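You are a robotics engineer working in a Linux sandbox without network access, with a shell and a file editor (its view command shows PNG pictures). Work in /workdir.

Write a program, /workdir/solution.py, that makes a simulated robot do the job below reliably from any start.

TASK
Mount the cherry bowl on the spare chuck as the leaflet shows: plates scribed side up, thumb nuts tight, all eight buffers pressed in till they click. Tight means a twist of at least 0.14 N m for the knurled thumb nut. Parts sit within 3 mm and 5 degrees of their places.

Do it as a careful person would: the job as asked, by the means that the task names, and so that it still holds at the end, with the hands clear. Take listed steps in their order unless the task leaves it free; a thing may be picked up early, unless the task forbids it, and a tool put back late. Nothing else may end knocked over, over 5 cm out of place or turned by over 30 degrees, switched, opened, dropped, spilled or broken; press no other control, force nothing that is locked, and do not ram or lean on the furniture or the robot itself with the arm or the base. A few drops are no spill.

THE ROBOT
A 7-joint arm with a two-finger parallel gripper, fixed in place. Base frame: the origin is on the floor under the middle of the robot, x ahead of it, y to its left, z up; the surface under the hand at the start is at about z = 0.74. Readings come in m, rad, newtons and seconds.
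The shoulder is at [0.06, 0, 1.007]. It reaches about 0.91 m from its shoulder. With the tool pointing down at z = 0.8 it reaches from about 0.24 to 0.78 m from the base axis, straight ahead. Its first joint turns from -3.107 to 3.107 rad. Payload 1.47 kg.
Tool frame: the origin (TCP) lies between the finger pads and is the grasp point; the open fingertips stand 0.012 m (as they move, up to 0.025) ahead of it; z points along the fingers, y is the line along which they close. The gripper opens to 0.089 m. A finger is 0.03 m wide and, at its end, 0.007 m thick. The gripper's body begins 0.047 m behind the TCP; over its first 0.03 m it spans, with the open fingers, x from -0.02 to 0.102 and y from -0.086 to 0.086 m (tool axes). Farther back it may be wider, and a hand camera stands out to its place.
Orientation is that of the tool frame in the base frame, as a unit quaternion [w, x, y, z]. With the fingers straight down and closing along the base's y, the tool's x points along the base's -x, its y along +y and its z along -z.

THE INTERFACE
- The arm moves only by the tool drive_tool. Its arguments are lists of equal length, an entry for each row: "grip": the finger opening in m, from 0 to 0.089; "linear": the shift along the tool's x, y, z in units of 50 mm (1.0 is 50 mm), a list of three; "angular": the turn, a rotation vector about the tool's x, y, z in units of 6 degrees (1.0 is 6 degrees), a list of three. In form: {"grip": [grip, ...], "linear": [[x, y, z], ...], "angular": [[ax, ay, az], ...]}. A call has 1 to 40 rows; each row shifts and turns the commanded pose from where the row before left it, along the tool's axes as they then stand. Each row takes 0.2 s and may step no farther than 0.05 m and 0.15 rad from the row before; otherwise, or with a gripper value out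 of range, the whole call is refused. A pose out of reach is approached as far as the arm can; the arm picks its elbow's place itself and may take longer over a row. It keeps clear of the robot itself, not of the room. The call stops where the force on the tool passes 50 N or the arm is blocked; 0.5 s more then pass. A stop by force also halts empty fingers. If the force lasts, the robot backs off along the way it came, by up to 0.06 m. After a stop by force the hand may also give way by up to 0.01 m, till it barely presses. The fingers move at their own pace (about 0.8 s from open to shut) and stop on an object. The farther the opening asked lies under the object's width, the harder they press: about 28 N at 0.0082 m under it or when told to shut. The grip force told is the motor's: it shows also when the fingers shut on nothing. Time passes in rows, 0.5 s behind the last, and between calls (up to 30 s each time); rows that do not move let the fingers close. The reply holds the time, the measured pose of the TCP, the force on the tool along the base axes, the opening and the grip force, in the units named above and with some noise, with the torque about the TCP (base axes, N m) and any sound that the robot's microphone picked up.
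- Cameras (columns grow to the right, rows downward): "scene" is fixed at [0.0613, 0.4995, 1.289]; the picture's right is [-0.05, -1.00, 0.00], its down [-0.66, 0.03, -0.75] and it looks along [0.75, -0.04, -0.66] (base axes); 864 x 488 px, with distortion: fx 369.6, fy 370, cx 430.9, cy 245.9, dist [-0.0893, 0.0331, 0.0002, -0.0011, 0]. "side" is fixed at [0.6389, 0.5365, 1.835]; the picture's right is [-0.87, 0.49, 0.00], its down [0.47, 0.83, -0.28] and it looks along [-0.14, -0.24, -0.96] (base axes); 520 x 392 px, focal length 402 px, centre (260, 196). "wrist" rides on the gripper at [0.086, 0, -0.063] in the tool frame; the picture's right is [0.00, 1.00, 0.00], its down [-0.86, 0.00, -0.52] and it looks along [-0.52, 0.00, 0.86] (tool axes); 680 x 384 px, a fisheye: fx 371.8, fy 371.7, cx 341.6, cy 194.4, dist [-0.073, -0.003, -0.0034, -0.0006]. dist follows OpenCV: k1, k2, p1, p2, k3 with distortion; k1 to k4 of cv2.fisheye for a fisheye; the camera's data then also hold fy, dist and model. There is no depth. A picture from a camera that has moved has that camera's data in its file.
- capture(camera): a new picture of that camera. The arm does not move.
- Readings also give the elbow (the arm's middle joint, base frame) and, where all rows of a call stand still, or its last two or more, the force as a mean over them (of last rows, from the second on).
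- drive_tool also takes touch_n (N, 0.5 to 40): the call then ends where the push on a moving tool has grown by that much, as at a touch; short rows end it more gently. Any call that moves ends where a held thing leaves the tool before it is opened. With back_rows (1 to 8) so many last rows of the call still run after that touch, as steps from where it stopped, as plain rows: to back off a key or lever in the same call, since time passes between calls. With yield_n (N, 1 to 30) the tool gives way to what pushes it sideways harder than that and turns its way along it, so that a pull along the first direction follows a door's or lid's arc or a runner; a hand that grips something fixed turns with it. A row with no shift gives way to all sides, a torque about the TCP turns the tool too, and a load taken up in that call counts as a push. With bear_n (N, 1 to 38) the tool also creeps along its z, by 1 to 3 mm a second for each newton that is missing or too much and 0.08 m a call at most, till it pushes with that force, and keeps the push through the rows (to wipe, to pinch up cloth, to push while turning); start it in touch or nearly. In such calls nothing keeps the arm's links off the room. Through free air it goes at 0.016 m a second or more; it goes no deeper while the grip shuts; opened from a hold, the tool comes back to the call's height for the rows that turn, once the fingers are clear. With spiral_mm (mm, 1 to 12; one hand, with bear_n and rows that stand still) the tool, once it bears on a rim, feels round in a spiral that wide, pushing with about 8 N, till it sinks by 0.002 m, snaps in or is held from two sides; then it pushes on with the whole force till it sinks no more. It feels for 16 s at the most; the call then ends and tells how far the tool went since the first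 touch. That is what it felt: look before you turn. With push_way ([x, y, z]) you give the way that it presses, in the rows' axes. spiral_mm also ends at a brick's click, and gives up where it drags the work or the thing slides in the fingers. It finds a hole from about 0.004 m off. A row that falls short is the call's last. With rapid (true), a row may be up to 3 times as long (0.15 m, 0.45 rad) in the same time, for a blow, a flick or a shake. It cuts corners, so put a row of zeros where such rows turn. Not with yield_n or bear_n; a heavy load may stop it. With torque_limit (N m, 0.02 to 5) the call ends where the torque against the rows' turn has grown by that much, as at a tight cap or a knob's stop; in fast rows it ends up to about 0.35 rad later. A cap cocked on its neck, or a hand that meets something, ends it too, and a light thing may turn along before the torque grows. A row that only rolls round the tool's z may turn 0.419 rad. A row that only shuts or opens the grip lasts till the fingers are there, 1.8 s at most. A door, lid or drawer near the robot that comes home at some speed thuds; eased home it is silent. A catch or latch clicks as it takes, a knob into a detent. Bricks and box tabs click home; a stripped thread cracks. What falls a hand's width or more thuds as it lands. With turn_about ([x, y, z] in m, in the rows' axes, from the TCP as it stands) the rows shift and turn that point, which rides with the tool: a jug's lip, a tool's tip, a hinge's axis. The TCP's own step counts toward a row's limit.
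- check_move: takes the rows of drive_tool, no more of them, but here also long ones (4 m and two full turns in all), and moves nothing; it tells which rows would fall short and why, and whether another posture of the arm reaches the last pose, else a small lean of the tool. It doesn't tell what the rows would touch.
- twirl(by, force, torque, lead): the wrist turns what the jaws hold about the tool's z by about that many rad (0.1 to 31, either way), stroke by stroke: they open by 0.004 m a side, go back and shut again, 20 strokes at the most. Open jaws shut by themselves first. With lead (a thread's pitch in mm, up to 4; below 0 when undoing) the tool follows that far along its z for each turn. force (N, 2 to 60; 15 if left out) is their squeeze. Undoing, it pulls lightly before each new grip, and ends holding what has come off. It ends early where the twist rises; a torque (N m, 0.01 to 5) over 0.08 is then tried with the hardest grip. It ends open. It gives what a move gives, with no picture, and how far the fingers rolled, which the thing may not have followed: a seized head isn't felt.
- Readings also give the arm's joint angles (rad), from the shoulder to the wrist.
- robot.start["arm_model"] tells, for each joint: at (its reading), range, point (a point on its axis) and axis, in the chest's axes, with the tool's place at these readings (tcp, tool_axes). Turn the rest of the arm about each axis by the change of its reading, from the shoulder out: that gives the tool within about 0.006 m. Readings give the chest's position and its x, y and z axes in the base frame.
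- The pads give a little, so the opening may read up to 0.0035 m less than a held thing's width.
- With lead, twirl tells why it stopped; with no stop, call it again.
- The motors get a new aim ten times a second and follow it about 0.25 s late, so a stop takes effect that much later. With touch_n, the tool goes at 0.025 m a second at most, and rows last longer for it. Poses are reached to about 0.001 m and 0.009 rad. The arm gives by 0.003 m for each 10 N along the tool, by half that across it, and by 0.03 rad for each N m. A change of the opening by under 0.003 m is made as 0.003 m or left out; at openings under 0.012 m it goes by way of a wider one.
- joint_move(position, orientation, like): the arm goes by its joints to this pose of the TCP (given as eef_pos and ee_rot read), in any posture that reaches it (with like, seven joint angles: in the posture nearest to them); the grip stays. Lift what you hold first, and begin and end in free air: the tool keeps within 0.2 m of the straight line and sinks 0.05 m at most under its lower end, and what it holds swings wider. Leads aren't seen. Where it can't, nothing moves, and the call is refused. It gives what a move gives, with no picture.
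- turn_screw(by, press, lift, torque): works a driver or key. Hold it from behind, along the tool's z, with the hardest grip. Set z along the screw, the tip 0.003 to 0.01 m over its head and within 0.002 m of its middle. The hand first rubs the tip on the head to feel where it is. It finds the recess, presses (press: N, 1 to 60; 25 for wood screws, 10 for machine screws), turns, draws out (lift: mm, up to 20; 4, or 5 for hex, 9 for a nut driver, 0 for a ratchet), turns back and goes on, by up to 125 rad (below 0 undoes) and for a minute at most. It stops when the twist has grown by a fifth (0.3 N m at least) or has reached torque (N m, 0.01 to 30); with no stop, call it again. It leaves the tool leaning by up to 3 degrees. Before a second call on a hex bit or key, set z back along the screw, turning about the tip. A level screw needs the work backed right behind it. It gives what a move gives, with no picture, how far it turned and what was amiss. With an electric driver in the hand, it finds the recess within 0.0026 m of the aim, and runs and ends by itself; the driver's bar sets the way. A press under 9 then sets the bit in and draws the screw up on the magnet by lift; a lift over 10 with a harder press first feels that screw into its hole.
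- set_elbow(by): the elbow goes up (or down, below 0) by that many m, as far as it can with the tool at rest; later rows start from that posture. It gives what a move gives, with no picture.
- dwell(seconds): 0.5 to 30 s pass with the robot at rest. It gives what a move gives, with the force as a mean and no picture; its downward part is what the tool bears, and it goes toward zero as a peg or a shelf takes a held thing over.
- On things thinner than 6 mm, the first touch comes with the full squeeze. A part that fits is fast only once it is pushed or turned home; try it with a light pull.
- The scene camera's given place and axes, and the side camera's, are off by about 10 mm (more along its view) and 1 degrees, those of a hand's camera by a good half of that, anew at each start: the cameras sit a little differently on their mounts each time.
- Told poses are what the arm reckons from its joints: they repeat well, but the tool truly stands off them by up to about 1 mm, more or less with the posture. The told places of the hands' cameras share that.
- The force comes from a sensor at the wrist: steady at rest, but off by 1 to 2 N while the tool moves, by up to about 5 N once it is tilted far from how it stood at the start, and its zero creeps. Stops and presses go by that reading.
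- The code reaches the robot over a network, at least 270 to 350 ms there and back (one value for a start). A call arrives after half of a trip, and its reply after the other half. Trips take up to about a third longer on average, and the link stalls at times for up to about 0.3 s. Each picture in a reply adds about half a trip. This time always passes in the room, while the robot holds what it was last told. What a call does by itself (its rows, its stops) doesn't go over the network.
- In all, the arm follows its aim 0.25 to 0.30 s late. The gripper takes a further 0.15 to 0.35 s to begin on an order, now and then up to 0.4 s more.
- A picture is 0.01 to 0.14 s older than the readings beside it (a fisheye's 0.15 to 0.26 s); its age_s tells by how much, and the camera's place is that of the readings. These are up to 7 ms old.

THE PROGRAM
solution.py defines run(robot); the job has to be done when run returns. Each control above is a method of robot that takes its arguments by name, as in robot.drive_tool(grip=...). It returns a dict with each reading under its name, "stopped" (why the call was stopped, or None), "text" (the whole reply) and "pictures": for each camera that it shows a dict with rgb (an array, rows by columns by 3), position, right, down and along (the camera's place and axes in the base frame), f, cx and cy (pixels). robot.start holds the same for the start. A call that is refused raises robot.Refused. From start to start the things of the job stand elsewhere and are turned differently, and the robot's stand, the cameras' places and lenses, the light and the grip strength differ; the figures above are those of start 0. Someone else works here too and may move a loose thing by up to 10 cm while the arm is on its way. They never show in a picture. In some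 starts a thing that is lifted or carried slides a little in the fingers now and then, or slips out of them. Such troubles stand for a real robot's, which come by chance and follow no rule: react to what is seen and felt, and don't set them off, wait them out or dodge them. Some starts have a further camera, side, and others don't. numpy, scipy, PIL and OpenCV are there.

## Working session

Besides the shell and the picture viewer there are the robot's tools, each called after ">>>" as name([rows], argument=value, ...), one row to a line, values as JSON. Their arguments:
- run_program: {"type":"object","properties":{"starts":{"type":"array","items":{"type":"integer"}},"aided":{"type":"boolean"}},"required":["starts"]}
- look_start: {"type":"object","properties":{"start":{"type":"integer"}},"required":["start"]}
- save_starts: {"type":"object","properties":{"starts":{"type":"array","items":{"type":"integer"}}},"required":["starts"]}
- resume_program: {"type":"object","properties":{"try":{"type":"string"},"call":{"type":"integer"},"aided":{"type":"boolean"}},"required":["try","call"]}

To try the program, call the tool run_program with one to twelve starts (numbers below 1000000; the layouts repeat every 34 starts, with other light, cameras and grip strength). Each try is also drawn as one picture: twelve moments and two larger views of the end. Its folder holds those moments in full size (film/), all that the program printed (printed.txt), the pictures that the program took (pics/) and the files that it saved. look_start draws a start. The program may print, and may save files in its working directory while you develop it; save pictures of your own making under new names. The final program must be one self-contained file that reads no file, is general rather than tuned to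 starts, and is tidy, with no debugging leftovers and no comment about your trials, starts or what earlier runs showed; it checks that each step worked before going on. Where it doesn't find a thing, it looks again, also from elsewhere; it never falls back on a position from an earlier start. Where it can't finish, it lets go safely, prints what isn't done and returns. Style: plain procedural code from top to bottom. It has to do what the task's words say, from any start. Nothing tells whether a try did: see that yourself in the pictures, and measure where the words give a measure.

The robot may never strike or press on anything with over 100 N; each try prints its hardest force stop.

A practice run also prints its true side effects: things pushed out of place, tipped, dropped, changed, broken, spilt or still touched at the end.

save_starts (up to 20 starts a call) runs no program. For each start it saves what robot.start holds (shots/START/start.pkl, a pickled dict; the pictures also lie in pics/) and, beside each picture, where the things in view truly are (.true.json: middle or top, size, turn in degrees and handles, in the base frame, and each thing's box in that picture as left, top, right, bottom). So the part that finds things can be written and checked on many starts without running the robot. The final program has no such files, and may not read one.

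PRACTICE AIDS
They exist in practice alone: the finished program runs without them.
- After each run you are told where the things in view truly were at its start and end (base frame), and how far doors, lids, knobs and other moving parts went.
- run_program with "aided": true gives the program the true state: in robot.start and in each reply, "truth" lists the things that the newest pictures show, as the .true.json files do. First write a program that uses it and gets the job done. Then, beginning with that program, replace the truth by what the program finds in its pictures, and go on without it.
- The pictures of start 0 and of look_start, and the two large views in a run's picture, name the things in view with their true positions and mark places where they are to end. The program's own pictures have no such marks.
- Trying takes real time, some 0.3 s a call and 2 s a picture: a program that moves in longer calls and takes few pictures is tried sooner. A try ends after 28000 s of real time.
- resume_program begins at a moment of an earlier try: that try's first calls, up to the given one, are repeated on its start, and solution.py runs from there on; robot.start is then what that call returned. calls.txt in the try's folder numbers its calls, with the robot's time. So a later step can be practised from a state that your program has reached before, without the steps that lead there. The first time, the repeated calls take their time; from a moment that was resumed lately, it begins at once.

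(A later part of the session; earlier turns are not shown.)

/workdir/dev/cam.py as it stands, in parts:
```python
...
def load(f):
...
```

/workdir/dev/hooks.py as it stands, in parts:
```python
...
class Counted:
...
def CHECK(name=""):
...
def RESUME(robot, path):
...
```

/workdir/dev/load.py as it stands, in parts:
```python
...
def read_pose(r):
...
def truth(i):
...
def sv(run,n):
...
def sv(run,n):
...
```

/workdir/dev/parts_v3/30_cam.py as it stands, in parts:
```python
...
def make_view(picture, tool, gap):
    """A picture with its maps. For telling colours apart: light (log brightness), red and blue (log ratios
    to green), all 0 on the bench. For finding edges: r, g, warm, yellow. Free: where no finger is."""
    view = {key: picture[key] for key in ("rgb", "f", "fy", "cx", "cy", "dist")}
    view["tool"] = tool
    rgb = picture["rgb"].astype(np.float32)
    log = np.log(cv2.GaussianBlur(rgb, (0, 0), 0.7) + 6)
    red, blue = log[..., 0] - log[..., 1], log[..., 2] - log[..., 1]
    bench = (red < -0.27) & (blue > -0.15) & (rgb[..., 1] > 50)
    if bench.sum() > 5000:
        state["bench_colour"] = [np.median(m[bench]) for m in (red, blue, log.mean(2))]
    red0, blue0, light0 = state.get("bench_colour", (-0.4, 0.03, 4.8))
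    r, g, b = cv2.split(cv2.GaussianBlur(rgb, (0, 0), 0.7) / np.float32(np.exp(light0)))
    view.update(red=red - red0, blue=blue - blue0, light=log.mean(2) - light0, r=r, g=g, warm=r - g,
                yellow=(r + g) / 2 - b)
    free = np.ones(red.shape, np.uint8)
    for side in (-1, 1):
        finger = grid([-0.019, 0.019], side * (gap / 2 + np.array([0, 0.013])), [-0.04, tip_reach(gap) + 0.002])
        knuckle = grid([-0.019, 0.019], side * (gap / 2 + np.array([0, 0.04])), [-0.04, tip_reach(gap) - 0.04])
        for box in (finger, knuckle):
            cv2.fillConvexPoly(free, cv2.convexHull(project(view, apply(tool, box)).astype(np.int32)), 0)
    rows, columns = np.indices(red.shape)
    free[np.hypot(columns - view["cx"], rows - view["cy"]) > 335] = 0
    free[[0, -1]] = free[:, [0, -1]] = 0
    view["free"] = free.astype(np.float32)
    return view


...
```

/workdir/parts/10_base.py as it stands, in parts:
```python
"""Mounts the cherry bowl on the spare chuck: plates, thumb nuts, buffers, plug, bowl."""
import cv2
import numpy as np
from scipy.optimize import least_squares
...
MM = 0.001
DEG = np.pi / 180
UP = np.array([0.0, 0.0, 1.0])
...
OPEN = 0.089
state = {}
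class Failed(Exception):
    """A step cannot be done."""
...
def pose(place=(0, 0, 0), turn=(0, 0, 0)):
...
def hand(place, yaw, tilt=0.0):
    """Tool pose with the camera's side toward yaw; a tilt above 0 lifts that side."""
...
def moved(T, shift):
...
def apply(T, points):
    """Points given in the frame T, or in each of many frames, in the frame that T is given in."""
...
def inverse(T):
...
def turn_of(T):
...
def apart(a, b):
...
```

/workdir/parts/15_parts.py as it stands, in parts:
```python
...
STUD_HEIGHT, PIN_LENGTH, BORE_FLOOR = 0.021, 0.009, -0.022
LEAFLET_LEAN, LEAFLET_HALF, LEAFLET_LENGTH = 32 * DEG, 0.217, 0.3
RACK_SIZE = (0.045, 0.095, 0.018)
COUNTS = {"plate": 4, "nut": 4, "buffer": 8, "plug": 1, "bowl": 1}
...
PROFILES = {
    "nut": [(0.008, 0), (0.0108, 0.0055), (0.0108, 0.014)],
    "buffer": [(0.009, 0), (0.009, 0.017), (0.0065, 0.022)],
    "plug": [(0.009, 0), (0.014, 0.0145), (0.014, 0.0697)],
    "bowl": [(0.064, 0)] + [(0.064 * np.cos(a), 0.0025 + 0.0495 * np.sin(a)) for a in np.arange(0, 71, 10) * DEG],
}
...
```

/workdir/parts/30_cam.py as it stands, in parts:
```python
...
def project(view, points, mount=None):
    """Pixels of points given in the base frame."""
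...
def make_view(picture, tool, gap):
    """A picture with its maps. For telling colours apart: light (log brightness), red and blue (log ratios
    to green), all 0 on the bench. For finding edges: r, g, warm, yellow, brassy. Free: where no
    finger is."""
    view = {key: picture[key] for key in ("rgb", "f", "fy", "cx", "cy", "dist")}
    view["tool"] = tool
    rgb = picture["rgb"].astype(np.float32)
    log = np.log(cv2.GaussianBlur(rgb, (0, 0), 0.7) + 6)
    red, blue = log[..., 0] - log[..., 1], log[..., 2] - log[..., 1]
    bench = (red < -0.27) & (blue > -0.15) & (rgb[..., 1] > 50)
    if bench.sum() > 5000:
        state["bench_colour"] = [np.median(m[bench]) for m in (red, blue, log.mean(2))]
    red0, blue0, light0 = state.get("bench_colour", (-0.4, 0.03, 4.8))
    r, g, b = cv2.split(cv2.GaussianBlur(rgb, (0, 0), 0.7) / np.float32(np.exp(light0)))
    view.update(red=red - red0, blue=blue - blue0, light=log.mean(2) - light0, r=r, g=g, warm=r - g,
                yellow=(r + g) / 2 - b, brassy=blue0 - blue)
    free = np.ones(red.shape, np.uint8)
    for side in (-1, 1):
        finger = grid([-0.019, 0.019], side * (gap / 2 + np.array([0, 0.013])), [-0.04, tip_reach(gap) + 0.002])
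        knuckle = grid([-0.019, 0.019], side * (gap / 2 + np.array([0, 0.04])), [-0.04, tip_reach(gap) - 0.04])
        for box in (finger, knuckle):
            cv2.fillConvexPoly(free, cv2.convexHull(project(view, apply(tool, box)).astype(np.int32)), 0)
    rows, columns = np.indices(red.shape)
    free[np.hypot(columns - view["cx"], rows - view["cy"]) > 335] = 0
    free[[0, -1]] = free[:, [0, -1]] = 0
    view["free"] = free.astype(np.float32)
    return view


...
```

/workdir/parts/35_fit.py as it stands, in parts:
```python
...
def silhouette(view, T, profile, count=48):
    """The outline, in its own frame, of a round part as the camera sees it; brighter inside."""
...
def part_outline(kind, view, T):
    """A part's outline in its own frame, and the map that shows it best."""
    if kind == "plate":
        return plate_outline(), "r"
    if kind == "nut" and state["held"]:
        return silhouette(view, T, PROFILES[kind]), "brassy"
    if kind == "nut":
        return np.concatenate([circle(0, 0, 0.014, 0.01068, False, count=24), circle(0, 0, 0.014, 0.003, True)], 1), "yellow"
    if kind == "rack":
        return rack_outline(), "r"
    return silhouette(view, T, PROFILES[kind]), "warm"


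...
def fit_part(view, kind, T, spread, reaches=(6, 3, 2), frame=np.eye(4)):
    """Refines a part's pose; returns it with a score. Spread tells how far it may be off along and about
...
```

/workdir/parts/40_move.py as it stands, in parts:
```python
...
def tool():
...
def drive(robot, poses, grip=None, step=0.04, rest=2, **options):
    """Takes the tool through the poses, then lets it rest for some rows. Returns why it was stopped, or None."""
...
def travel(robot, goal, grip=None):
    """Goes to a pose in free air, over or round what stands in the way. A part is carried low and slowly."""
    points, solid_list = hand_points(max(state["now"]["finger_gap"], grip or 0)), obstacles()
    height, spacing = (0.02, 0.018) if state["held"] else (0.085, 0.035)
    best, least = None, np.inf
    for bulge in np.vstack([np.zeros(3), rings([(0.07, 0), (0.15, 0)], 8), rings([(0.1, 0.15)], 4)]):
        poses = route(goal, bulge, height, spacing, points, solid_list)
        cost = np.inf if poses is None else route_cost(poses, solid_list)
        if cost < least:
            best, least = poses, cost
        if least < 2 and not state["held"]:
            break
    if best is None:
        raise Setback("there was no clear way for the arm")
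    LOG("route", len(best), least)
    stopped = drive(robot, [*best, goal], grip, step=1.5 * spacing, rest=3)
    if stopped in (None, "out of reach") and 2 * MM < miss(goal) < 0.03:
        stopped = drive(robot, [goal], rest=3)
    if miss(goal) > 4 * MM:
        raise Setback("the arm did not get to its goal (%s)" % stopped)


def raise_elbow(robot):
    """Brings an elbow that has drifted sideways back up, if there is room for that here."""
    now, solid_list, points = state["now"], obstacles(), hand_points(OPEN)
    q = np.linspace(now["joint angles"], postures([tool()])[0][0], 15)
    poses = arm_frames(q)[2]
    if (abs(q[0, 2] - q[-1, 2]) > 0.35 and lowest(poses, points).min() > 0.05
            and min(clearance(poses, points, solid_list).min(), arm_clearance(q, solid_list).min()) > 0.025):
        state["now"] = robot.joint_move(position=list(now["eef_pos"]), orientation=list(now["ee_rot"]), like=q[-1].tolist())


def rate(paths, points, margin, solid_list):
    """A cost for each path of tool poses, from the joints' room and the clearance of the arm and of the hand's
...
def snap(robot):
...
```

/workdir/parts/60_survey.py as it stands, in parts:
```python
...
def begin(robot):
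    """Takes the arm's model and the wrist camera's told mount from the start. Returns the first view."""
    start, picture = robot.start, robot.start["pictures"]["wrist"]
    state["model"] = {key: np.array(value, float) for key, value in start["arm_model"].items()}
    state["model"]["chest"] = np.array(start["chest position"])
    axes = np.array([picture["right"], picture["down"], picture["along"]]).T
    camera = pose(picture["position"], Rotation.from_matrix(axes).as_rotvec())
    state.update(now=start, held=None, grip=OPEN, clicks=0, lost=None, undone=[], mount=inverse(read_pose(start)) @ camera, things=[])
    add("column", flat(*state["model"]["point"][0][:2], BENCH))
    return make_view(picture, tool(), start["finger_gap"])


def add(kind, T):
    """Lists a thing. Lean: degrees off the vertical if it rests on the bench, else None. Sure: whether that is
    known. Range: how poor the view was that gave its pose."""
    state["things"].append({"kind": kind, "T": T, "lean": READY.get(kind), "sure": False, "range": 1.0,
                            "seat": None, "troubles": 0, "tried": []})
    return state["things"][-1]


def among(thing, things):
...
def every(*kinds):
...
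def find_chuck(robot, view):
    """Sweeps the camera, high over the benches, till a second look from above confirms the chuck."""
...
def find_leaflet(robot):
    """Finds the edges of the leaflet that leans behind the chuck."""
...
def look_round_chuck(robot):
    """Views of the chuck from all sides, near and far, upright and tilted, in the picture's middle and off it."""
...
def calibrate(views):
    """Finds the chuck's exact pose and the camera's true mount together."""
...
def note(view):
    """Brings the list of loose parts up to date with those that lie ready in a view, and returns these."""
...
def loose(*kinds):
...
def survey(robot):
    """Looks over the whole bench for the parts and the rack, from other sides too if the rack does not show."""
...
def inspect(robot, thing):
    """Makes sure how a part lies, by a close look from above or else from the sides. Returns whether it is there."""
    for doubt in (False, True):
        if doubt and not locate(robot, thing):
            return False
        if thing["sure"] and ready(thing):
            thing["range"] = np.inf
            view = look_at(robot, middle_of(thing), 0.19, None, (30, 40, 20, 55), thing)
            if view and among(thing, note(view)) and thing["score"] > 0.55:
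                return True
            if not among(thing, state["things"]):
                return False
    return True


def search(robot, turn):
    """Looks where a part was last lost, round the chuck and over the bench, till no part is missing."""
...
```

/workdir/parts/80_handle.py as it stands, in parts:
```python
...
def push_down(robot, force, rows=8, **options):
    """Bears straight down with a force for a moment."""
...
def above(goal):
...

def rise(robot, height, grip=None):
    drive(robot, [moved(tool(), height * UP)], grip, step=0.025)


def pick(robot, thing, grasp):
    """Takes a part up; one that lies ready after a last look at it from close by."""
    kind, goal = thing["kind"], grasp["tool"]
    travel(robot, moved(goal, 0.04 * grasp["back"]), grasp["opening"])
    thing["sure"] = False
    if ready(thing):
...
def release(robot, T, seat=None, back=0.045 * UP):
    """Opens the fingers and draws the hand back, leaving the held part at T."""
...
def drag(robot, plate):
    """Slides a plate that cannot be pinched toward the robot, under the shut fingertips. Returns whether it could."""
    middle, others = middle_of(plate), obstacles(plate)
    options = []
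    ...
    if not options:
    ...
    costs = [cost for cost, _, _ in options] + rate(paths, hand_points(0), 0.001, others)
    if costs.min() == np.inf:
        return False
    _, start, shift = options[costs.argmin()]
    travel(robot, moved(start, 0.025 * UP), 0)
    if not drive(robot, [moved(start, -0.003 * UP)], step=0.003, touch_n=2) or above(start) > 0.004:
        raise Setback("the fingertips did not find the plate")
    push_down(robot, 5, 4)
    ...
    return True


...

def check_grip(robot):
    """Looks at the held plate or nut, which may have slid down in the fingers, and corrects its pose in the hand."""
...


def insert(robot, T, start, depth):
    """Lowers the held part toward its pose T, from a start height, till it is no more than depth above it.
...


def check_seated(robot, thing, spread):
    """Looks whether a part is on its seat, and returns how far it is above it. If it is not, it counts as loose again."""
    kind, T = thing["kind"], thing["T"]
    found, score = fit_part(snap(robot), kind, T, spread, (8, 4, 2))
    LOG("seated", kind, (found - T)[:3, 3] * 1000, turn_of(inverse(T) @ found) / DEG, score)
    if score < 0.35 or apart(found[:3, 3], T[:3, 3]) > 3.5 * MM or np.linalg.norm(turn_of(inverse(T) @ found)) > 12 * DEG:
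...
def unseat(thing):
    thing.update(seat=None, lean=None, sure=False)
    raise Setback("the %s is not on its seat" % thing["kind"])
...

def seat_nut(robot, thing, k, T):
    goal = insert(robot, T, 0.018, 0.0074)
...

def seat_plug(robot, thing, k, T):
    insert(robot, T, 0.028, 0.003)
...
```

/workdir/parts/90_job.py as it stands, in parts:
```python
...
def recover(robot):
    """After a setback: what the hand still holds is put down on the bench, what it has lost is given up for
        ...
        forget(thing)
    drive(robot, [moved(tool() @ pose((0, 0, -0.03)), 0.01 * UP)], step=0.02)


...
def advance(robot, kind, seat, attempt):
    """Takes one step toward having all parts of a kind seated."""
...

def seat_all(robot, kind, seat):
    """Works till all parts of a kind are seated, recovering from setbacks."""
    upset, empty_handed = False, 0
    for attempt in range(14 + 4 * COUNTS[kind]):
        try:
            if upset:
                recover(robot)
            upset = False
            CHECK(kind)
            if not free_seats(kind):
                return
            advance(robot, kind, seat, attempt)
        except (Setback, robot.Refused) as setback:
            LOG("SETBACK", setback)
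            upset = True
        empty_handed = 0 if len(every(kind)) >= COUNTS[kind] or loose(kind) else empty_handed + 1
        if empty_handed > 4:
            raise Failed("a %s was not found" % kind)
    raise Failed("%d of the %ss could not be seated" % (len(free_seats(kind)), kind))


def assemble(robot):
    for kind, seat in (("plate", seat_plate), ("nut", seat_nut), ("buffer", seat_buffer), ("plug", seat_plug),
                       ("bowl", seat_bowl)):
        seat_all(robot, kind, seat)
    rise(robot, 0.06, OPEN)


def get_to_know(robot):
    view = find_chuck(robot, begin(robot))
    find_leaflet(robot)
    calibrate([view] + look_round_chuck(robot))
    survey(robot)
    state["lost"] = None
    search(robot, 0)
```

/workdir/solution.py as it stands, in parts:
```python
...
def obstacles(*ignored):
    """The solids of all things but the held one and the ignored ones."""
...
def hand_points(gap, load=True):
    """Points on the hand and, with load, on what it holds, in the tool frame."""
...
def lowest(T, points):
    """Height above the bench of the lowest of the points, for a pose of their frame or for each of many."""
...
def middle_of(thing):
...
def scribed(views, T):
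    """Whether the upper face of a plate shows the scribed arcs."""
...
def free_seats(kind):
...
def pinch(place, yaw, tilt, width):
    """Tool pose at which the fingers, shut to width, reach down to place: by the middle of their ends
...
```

View /workdir/tmp/m.png

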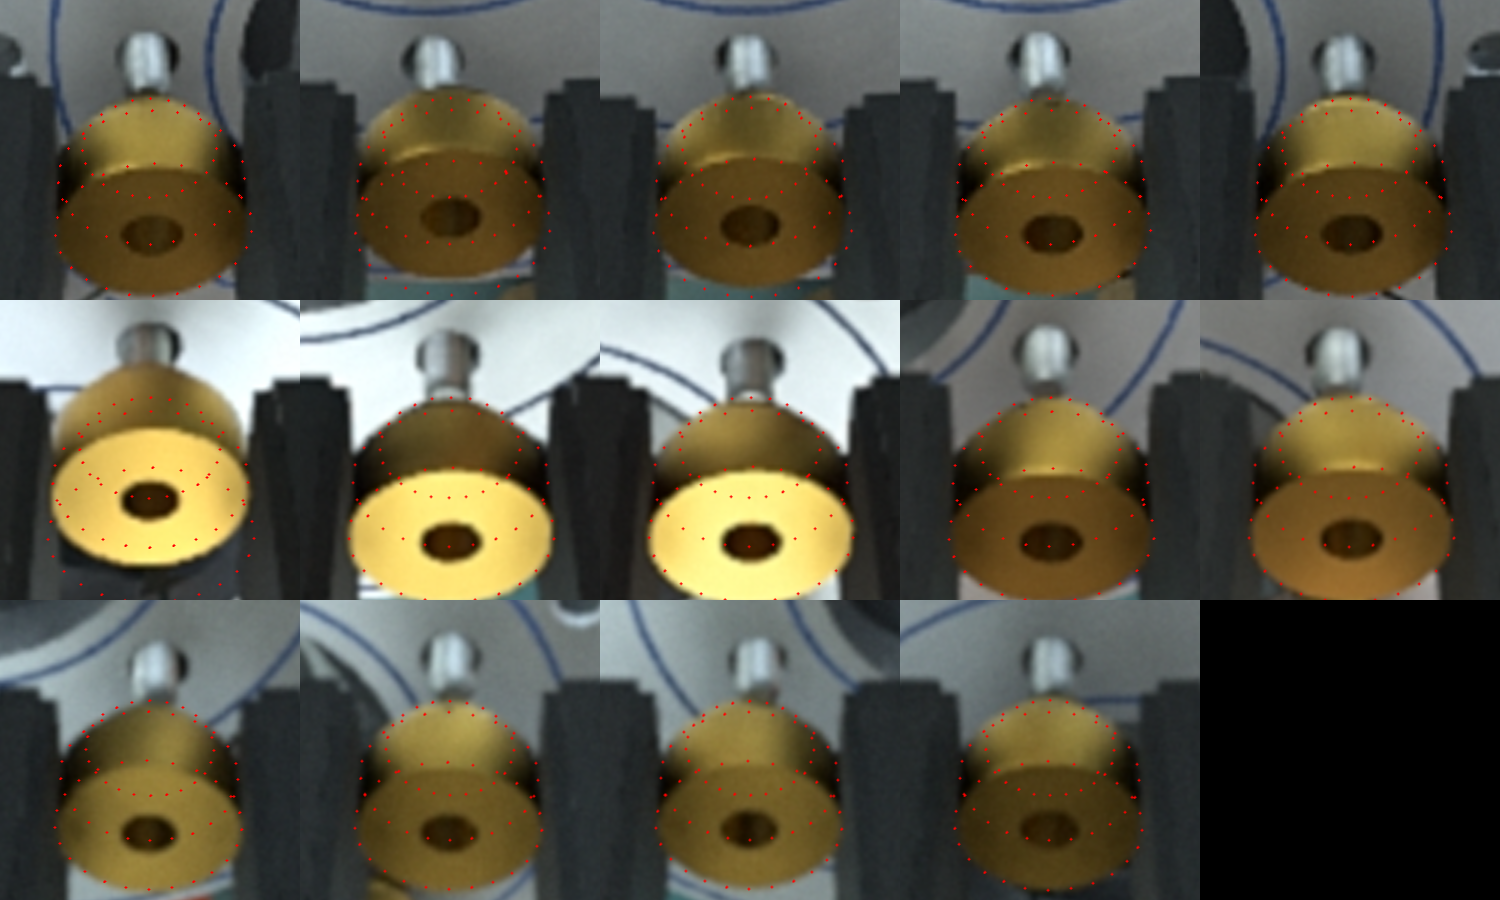

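```bash
cd /workdir && grep -h -E " (top|press|press more) " runs/023_start3/log.txt | cut -d' ' -f3- | head -30; grep -h -E "twirl" runs/023_start3/log.txt runs/023_start5/log.txt | sed -e 's/ q \[[^]]*\]//' | cut -c1-420 | head -12; grep -h -E " (nut|pad) [\[0-9]" runs/023_start[35]/log.txt | grep -v -E "PART|hover|grip|seated" | cut -d' ' -f3-; python3 - <<'EOF'
exec(open('/workdir/dev/load.py').read())
import collections
print(collections.Counter((t['name'],t.get('tilt')) for i in range(34) for t in truth(i)))
EOF
```

```text
top [0.3557, 0.6864, 0.1414]
press 15 [1.1557, 1.1864, -0.2586] 0
press 26 [0.6557, 0.8864, -1.1586] 1
top [0.1135, 0.4199, 0.2414]
press 15 [0.6135, 0.8199, -0.0586] 0
press 26 [0.3135, 0.6199, -1.3586] 1
top [0.7766, 0.3367, 0.0414]
press 15 [1.6766, 1.3367, -0.0586] 0
press 26 [0.8766, 1.0367, -1.2586] 1
top [0.2579, 0.2589, -0.0586]
press 15 [1.1579, 0.8589, -0.2586] 0
press 26 [0.5579, 0.4589, -1.3586] 1
top [-0.6255, -0.1358, -0.1586]
press 15 [-0.2255, 0.3642, -1.3586] 1
top [1.1189, 0.5032, 0.0414]
press 15 [2.2189, 0.8032, -0.2586] 0
press 26 [1.4189, 0.6032, -1.2586] 1
top [-0.3087, -0.1989, -0.1586]
press 15 [0.1913, 0.3011, -0.2586] 0
press 26 [-0.3087, -0.1989, -1.1586] 1
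top [-0.159, 0.822, -0.0586]
press 15 [-0.059, 0.722, -1.0586] 1
509 #185    twirl 0 {'by': 24, 'force': 15, 'torque': 0.22, 'lead': 1.0} [0.4951, 0.2625, 0.8483] F [0.2, -0.7, 1.0] M [0.1, 0.01, 0.01] gap 0.0323 0.0 ['fingers rolled: 21.118', 'strokes: 7']
574 #186    twirl 0 {'by': 24, 'force': 15, 'torque': 0.22, 'lead': 1.0} [0.4949, 0.2622, 0.8456] F [0.3, -0.2, 0.8] M [0.04, 0.06, 0.02] gap 0.0323 0.0 ['fingers rolled: 15.708', 'strokes: 6']
634 #187    twirl 0 {'by': 24, 'force': 15, 'torque': 0.22, 'lead': 1.0} [0.4949, 0.2621, 0.8459] F [0.3, 0.1, 0.8] M [0.0, 0.04, 0.03] gap 0.0323 0.0 ['fingers rolled: 0.698', 'strokes: 2', 'stopped: the twist at the wrist rose to the torque asked for']
697 #204    twirl 0 {'by': 24, 'force': 15, 'torque': 0.22, 'lead': 1.0} [0.455, 0.302, 0.8492] F [0.0, -0.2, 1.4] M [0.03, 0.02, 0.02] gap 0.0323 0.0 ['fingers rolled: 20.769', 'strokes: 7']
762 #205    twirl 0 {'by': 24, 'force': 15, 'torque': 0.22, 'lead': 1.0} [0.4548, 0.3018, 0.8456] F [0.1, -0.1, 1.0] M [0.04, 0.03, 0.02] gap 0.0323 0.1 ['fingers rolled: 15.708', 'strokes: 6']
824 #206    twirl 0 {'by': 24, 'force': 15, 'torque': 0.22, 'lead': 1.0} [0.4549, 0.3018, 0.8454] F [0.5, -0.2, 1.2] M [0.06, 0.09, 0.03] gap 0.0323 0.0 ['fingers rolled: 1.082', 'strokes: 3', 'stopped: the twist at the wrist rose to the torque asked for']
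886 #224    twirl 0 {'by': 24, 'force': 15, 'torque': 0.22, 'lead': 1.0} [0.4145, 0.2615, 0.8495] F [0.8, 0.0, 1.7] M [0.01, 0.13, 0.04] gap 0.0323 0.1 ['fingers rolled: 16.755', 'strokes: 6']
947 #225    twirl 0 {'by': 24, 'force': 15, 'torque': 0.22, 'lead': 1.0} [0.4145, 0.2624, 0.8469] F [0.9, -0.5, 1.1] M [0.09, 0.13, 0.03] gap 0.0323 0.2 ['fingers rolled: 15.708', 'strokes: 6']
1009 #226    twirl 0 {'by': 24, 'force': 15, 'torque': 0.22, 'lead': 1.0} [0.4144, 0.262, 0.8457] F [0.7, 0.0, 1.3] M [0.01, 0.1, 0.05] gap 0.0323 0.1 ['fingers rolled: 5.201', 'strokes: 4', 'stopped: the twist at the wrist rose to the torque asked for']
1090 #244    twirl 0 {'by': 24, 'force': 15, 'torque': 0.22, 'lead': 1.0} [0.4548, 0.2218, 0.8511] F [0.5, -0.3, 0.9] M [0.06, 0.09, 0.03] gap 0.0323 0.1 ['fingers rolled: 17.104', 'strokes: 6']
1151 #245    twirl 0 {'by': 24, 'force': 15, 'torque': 0.22, 'lead': 1.0} [0.4547, 0.2221, 0.8483] F [0.4, 0.1, 1.3] M [0.01, 0.07, 0.04] gap 0.0323 0.1 ['fingers rolled: 15.708', 'strokes: 6']
1212 #246    twirl 0 {'by': 24, 'force': 15, 'torque': 0.22, 'lead': 1.0} [0.4546, 0.2218, 0.8473] F [0.6, -0.2, 0.9] M [0.05, 0.1, 0.04] gap 0.0323 0.1 ['fingers rolled: 4.922', 'strokes: 4', 'stopped: the twist at the wrist rose to the torque asked for']
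nut [1.0091, -0.4017, -0.199]
nut [1.1805, -0.9181, -0.902]
nut [-0.8733, 1.1759, -0.1991]
nut [-0.5783, 0.1399, 0.9008]
pad 1.0
nut [0.7407, -0.3825, -0.3006]
nut [0.9632, 0.3709, 2.1021]
nut [0.2063, -0.5946, 2.0]
nut [0.3708, -1.4161, 2.5991]
pad 1.0
Counter({('rubber buffer', 90): 203, ('quarter plate', 0): 136, ('knurled thumb nut', 0): 136, ('padded support plug', 0): 34, ('upturned cherry bowl', 0): 34, ('rubber buffer', 70): 1})
```

```bash
cd /workdir && python3 - <<'EOF'
import re
def sub(f,a,b,n=1):
    s=open(f).read(); assert s.count(a)>=1,(f,a); open(f,'w').write(s.replace(a,b) if n==0 else s.replace(a,b,n))
sub('parts/35_fit.py','''    if kind == "nut" and state["held"]:
        return silhouette(view, T, PROFILES[kind]), "brassy"
''','')
sub('parts/30_cam.py','''For finding edges: r, g, warm, yellow, brassy. Free: where no
    finger is."""''','''For finding edges: r, g, warm, yellow. Free: where no finger is."""''')
sub('parts/30_cam.py',', brassy=blue0 - blue)',')')
sub('parts/40_move.py','(0.085, 0.035)','(0.085, 0.032)')
sub('parts/40_move.py','''        state["now"] = robot.joint_move(position=list(now["eef_pos"]), orientation=list(now["ee_rot"]), like=q[-1].tolist())
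''','''        with suppress(robot.Refused):
            state["now"] = robot.joint_move(position=list(now["eef_pos"]), orientation=list(now["ee_rot"]),
                                            like=q[-1].tolist())
''')
sub('parts/10_base.py','import cv2\n','from contextlib import suppress\n\nimport cv2\n')
sub('parts/40_move.py','''    if costs.min() == np.inf:
        return None
    travel(robot, paths[costs.argmin()][0], OPEN)
    raise_elbow(robot)
    return snap(robot)
''','''    for k in np.argsort(costs)[:(costs < np.inf).sum()][:13:6]:
        try:
            travel(robot, paths[k][0], OPEN)
        except Setback as setback:
            LOG("SETBACK look", setback)
            draw_back(robot)
            continue
        raise_elbow(robot)
        return snap(robot)
    return None
''')
sub('parts/40_move.py','''def raise_elbow(robot):''','''def rise(robot, height, grip=None):
    drive(robot, [moved(tool(), height * UP)], grip, step=0.025)


def draw_back(robot):
    drive(robot, [moved(tool() @ pose((0, 0, -0.03)), 0.01 * UP)], step=0.02)


def raise_elbow(robot):''')
sub('parts/80_handle.py','''def rise(robot, height, grip=None):
    drive(robot, [moved(tool(), height * UP)], grip, step=0.025)


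''','')
sub('parts/60_survey.py','''            if view and among(thing, note(view)) and thing["score"] > 0.55:
                return True
''','''            if view and among(thing, note(view)) and thing["score"] > 0.55:
                if thing["kind"] != "plate" or scribed([view], thing["T"]):
                    return True
''')
sub('parts/60_survey.py','lost=None, undone=[], mount=inverse(read_pose(start)) @ camera, things=[])','lost=None, things=[],\n                 mount=inverse(read_pose(start)) @ camera)')
sub('parts/60_survey.py','"seat": None, "troubles": 0','"seat": None, "slack": False, "troubles": 0')
sub('parts/60_survey.py','Range: how poor the view was that gave its pose."""','Range: how poor the view was that gave its pose. Slack: on its seat, but not fast yet."""')
s=open('parts/80_handle.py').read()
a=s.index('def seat_nut'); b=s.index('def seat_plug')
s=s[:a]+'''def run_down(robot, goal):
    """Turns the nut between the fingers till the twist rises to the torque for tight. Returns whether it did."""
    for _ in range(5):
        state["now"] = robot.twirl(by=24, force=15, torque=NUT_TORQUE, lead=NUT_PITCH)
        if state["now"]["stopped"] or above(goal) < -4 * MM:
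            break
    LOG("nut", (tool() - goal)[:3, 3] * 1000)
    return "rose to the torque" in state["now"]["text"]


def seat_nut(robot, thing, k, T):
    goal = insert(robot, T, 0.018, 0.0074)
    state["held"] = None
    thing.update(T=T, seat=k, slack=True)
    for _ in range(4):
        tight = run_down(robot, goal)
        drive(robot, [], thing["grasp"]["opening"], rest=1)
        rise(robot, 0.04 - above(goal))
        height = check_seated(robot, thing, (0.0005, 0.0005, 0.002, 0, 0, 0), (0, 0.0035, 0.007))
        if tight and height < 2.5 * MM:
            thing["slack"] = False
            return
        LOG("NOTE nut again", tight, height)
        drive(robot, [moved(tool(), (height - above(goal)) * UP)], touch_n=4)
        if tight:
            state["now"] = robot.twirl(by=-3, force=40, lead=-NUT_PITCH)
    raise Failed("a thumb nut did not run down tight")


def seat_buffer(robot, thing, k, T):
    clicks = state["clicks"]
    insert(robot, T, 0.018, 0.0055)
    release(robot, T, k)
    thing.update(slack=state["clicks"] == clicks, troubles=0)
    check_seated(robot, thing, (0.001, 0.001, 0.004, 0.1, 0.1, 0))


def press_in(robot, buffer):
    """Presses on a buffer's top with the shut fingertips, harder and harder, till it clicks."""
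    buffer["troubles"] += 1
    if buffer["troubles"] > 3:
        raise Failed("a buffer did not click in")
    options = [pinch(apply(buffer["T"], (0, 0, 0.022)), yaw, 0, 0) for yaw in np.arange(0, 360, 15) * DEG]
    goal = options[rate([[option] for option in options], hand_points(0), 0.002, obstacles(buffer)).argmin()]
    travel(robot, moved(goal, 0.016 * UP), 0)
    clicks = state["clicks"]
    drive(robot, [moved(goal, -0.003 * UP)], step=0.003, touch_n=3)
    LOG("top", (tool() - goal)[:3, 3] * 1000)
    for force in (15, 26, 38):
        if state["clicks"] == clicks:
            push_down(robot, force)
            LOG("press", force, (tool() - goal)[:3, 3] * 1000, state["clicks"] - clicks)
    if state["clicks"] == clicks:
        drive(robot, [moved(tool(), -0.005 * UP)], step=0.0005, touch_n=9)
        LOG("NOTE press more", (tool() - goal)[:3, 3] * 1000, state["clicks"] - clicks)
    buffer["slack"] = state["clicks"] == clicks
    rise(robot, 0.045)
    check_seated(robot, buffer, (0.0003, 0.0003, 0.004, 0, 0, 0))


'''+s[b:]
a=s.index('def check_grip'); b=s.index('def insert')
s=s[:a]+'''def fit_at_heights(robot, kind, T, spread, heights, frame=np.eye(4)):
    """Pose and score of a part near T, in a new picture, trying it at several heights above that."""
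    view = snap(robot)
    fits = [fit_part(view, kind, moved(T, height * UP), spread, (9, 5, 3, 2), frame) for height in heights]
    return max(fits, key=lambda one: one[1] - 20 * np.linalg.norm((one[0] - T)[:3, 3]))


def check_grip(robot):
    """Looks at the held plate or nut, which may have slid down in the fingers, and corrects its pose in the hand."""
    thing = state["held"]
    kind, T = thing["kind"], tool() @ thing["in_hand"]
    spread = (0.003, 0.001, 0.002, 0.01, 0.04, 0.06) if kind == "plate" else (0.0005, 0, 0.002, 0, 0, 0)
    found, score = fit_at_heights(robot, kind, T, spread, (0, -0.003, -0.006), tool())
    LOG("grip", kind, (inverse(tool()) @ found - thing["in_hand"])[:3, 3] * 1000, turn_of(inverse(T) @ found) / DEG, score)
    if score > 0.45:
        thing["in_hand"] = inverse(tool()) @ found


'''+s[b:]
s=s.replace('def check_seated(robot, thing, spread):','def check_seated(robot, thing, spread, heights=(0,)):').replace('fit_part(snap(robot), kind, T, spread, (8, 4, 2))\n    LOG("seated"','fit_at_heights(robot, kind, T, spread, heights)\n    LOG("seated"')
s=s.replace('thing.update(seat=None, lean=None, sure=False)','thing.update(seat=None, slack=False, lean=None, sure=False)')
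open('parts/80_handle.py','w').write(s)
sub('parts/15_parts.py','LEAFLET_LEAN,','NUT_PITCH, NUT_TORQUE = 1.0, 0.22\nLEAFLET_LEAN,')
s=open('parts/90_job.py').read()
s=s.replace('''    drive(robot, [moved(tool() @ pose((0, 0, -0.03)), 0.01 * UP)], step=0.02)
''','''    draw_back(robot)
''')
a=s.index('def seat_all')
s=s[:a]+'''def seat_all(robot, kind, seat):
    """Works till all parts of a kind are seated and fast, recovering from setbacks."""
    upset, empty_handed = False, 0
    for attempt in range(14 + 5 * COUNTS[kind]):
        try:
            if upset:
                recover(robot)
            upset = False
            CHECK(kind)
            slack = [buffer for buffer in every("buffer") if buffer["slack"]]
            if slack:
                press_in(robot, slack[0])
            elif free_seats(kind):
                advance(robot, kind, seat, attempt)
            else:
                return
        except Setback as setback:
            LOG("SETBACK", setback)
            upset = True
        empty_handed = 0 if len(every(kind)) >= COUNTS[kind] or loose(kind) else empty_handed + 1
        if empty_handed > 4:
            raise Failed("a %s was not found" % kind)
    raise Failed("not all %ss could be seated" % kind)


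def get_to_know(robot):
    view = find_chuck(robot, begin(robot))
    find_leaflet(robot)
    calibrate([view] + look_round_chuck(robot))
    survey(robot)
    state["lost"] = None
    search(robot, 0)
    LOG("counts", {k: len(every(k)) for k in COUNTS})


def let_go(robot):
    """Puts down what the hand still holds, on free bench or else straight below, and takes the hand clear."""
    with suppress(Setback, robot.Refused):
        if state["held"]:
            recover(robot)
    with suppress(Setback, robot.Refused):
        if state["held"]:
            drive(robot, [moved(tool(), -lowest(tool(), hand_points(OPEN)) * UP)], step=0.004, touch_n=2)
            release(robot, tool() @ state["held"]["in_hand"])
    state["held"] = None
    rise(robot, 0.06)


def run(robot):
    try:
        get_to_know(robot)
        seat_all(robot, "plate", seat_plate)
        seat_all(robot, "nut", seat_nut)
        seat_all(robot, "buffer", seat_buffer)
        seat_all(robot, "plug", seat_plug)
        seat_all(robot, "bowl", seat_bowl)
        print("The bowl is mounted.")
    except Exception as trouble:
        LOG(_tb.format_exc())
        print("Stopped: %s." % trouble)
        for kind, count in COUNTS.items():
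            done = sum(thing["seat"] is not None and not thing["slack"] for thing in every(kind))
            if done < count:
                print("Not done: %s, %d of %d." % (kind, count - done, count))
    let_go(robot)
'''
open('parts/90_job.py','w').write(s)
EOF
cat > dev/full.py <<'EOF'
_run0, _know0 = run, get_to_know
def get_to_know(robot):
    if robot.start["time"] > 0:
        RESUME(robot, open("/workdir/dev/resume.txt").read().strip())
        for t in state["things"]: t.setdefault("slack", False)
    else:
        _know0(robot)
def run(robot):
    _run0(Counted(robot))
EOF
cat > build.sh <<'EOF'
#!/bin/bash
# build.sh [experiment]: joins the parts into solution.py; without an experiment the log lines are left out
cd /workdir
if [ -n "$1" ]; then cat parts/*.py dev/hooks.py $1 > solution.py; else cat parts/*.py | grep -v -E '^ *(LOG|CHECK)\(' | sed -e 's/except Setback as setback:/except Setback:/' > solution.py; fi
python3 -c "import ast;ast.parse(open('solution.py').read())"
EOF
./build.sh && python3 -m pyflakes solution.py; ./build.sh dev/full.py
python3 - <<'EOF'
exec(open('/workdir/dev/load.py').read())
print([(i,t) for i in range(34) for t in truth(i) if t.get('tilt')==70])
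def LOG(*a): print('  ',*[np.round(x,2) if isinstance(x,(np.ndarray,float)) else x for x in a],end='')
for run in ('023_start6','023_start3','023_start5'):
    L=open(f'/workdir/runs/{run}/log.txt').read().split('\n')
    for l in L:
        w=l.split()
        if len(w)>3 and w[2]=='snap': sn=int(w[3])
        if len(w)>3 and w[2]=='seated' and w[3]=='nut':
            v=sv(run,sn); snap=lambda r:v
            t=min([t for t in every('nut') if t['seat'] is not None],key=lambda t:apart(t['T'][:3,3],tool()[:3,3]))
            check_seated(None,t,(0.0005, 0.0005, 0.002, 0, 0, 0), (0, 0.0035, 0.007)); 
            t['T']=moved(t['T'],-0.006*UP); check_seated(None,t,(0.0005, 0.0005, 0.002, 0, 0, 0), (0, 0.0035, 0.007)); print()
        if len(w)>3 and w[2]=='hover' and w[3]=='plate':
            for n in (sn-1,):
                v=sv(run,n); t=min(loose('plate'),key=lambda t:np.linalg.norm(project(v,middle_of(t))-[340,192])); scribed([v],t['T'])
EOF
```

```text
[(4, {'name': 'rubber buffer', 'centre': [0.602, 0.217, 0.75], 'size': [0.018, 0.018, 0.031], 'yaw': 42.0, 'tilt': 70, 'foot_top_z': [0.737, 0.764], 'box': [251, 129, 262, 138]})]
   arcs [0.22]   arcs [0.22]   arcs [0.25]   arcs [0.22]   seated nut [0.13 0.07 0.6 ] [-0. -0. -0.] 0.75   seated nut [-0.1   0.35  6.09] [-0. -0. -0.] 0.8
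   seated nut [0.39 0.04 0.79] [-0. -0. -0.] 0.8   seated nut [0.18 0.23 6.36] [-0. -0. -0.] 0.8
   seated nut [ 0.51 -0.09  0.85] [-0. -0. -0.] 0.77   seated nut [0.13 0.29 6.04] [-0. -0. -0.] 0.75
   arcs [0.17]   arcs [0.23]   arcs [0.21]   arcs [0.2]   arcs [0.15]   arcs [0.21]   seated nut [ 0.02 -0.03  0.94] [0. 0. 0.] 0.93   seated nut [-0.18 -0.12  6.63] [0. 0. 0.] 0.93
   seated nut [ 0.53 -0.26  1.19] [ 0. -0.  0.] 0.7   seated nut [0.32 0.03 6.73] [ 0. -0.  0.] 0.73
   seated nut [0.26 0.19 0.71] [-0. -0. -0.] 0.93   seated nut [0.14 0.22 6.55] [-0. -0. -0.] 0.91
   seated nut [0.09 0.01 0.8 ] [-0.  0.  0.] 0.95   seated nut [-0.15 -0.01  6.46] [-0.  0.  0.] 0.95
   arcs [0.17]   arcs [0.14]   arcs [0.13]   arcs [0.12]   arcs [0.14]   seated nut [0.24 0.07 0.18] [-0. -0. -0.] 0.75   seated nut [0.23 0.22 5.94] [-0. -0. -0.] 0.77
   seated nut [-0.04  0.21  0.18] [-0. -0. -0.] 0.7   seated nut [-0.21  0.58  5.57] [-0. -0.  0.] 0.7
   seated nut [-0.04 -0.41  0.27] [-0. -0. -0.] 0.8   seated nut [-0.07 -0.04  5.75] [-0. -0. -0.] 0.75
   seated nut [-0.48 -0.16  0.4 ] [ 0. -0. -0.] 0.75   seated nut [-0.65  0.17  5.88] [ 0. -0.  0.] 0.75
python3.13: No module named pyflakes
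```

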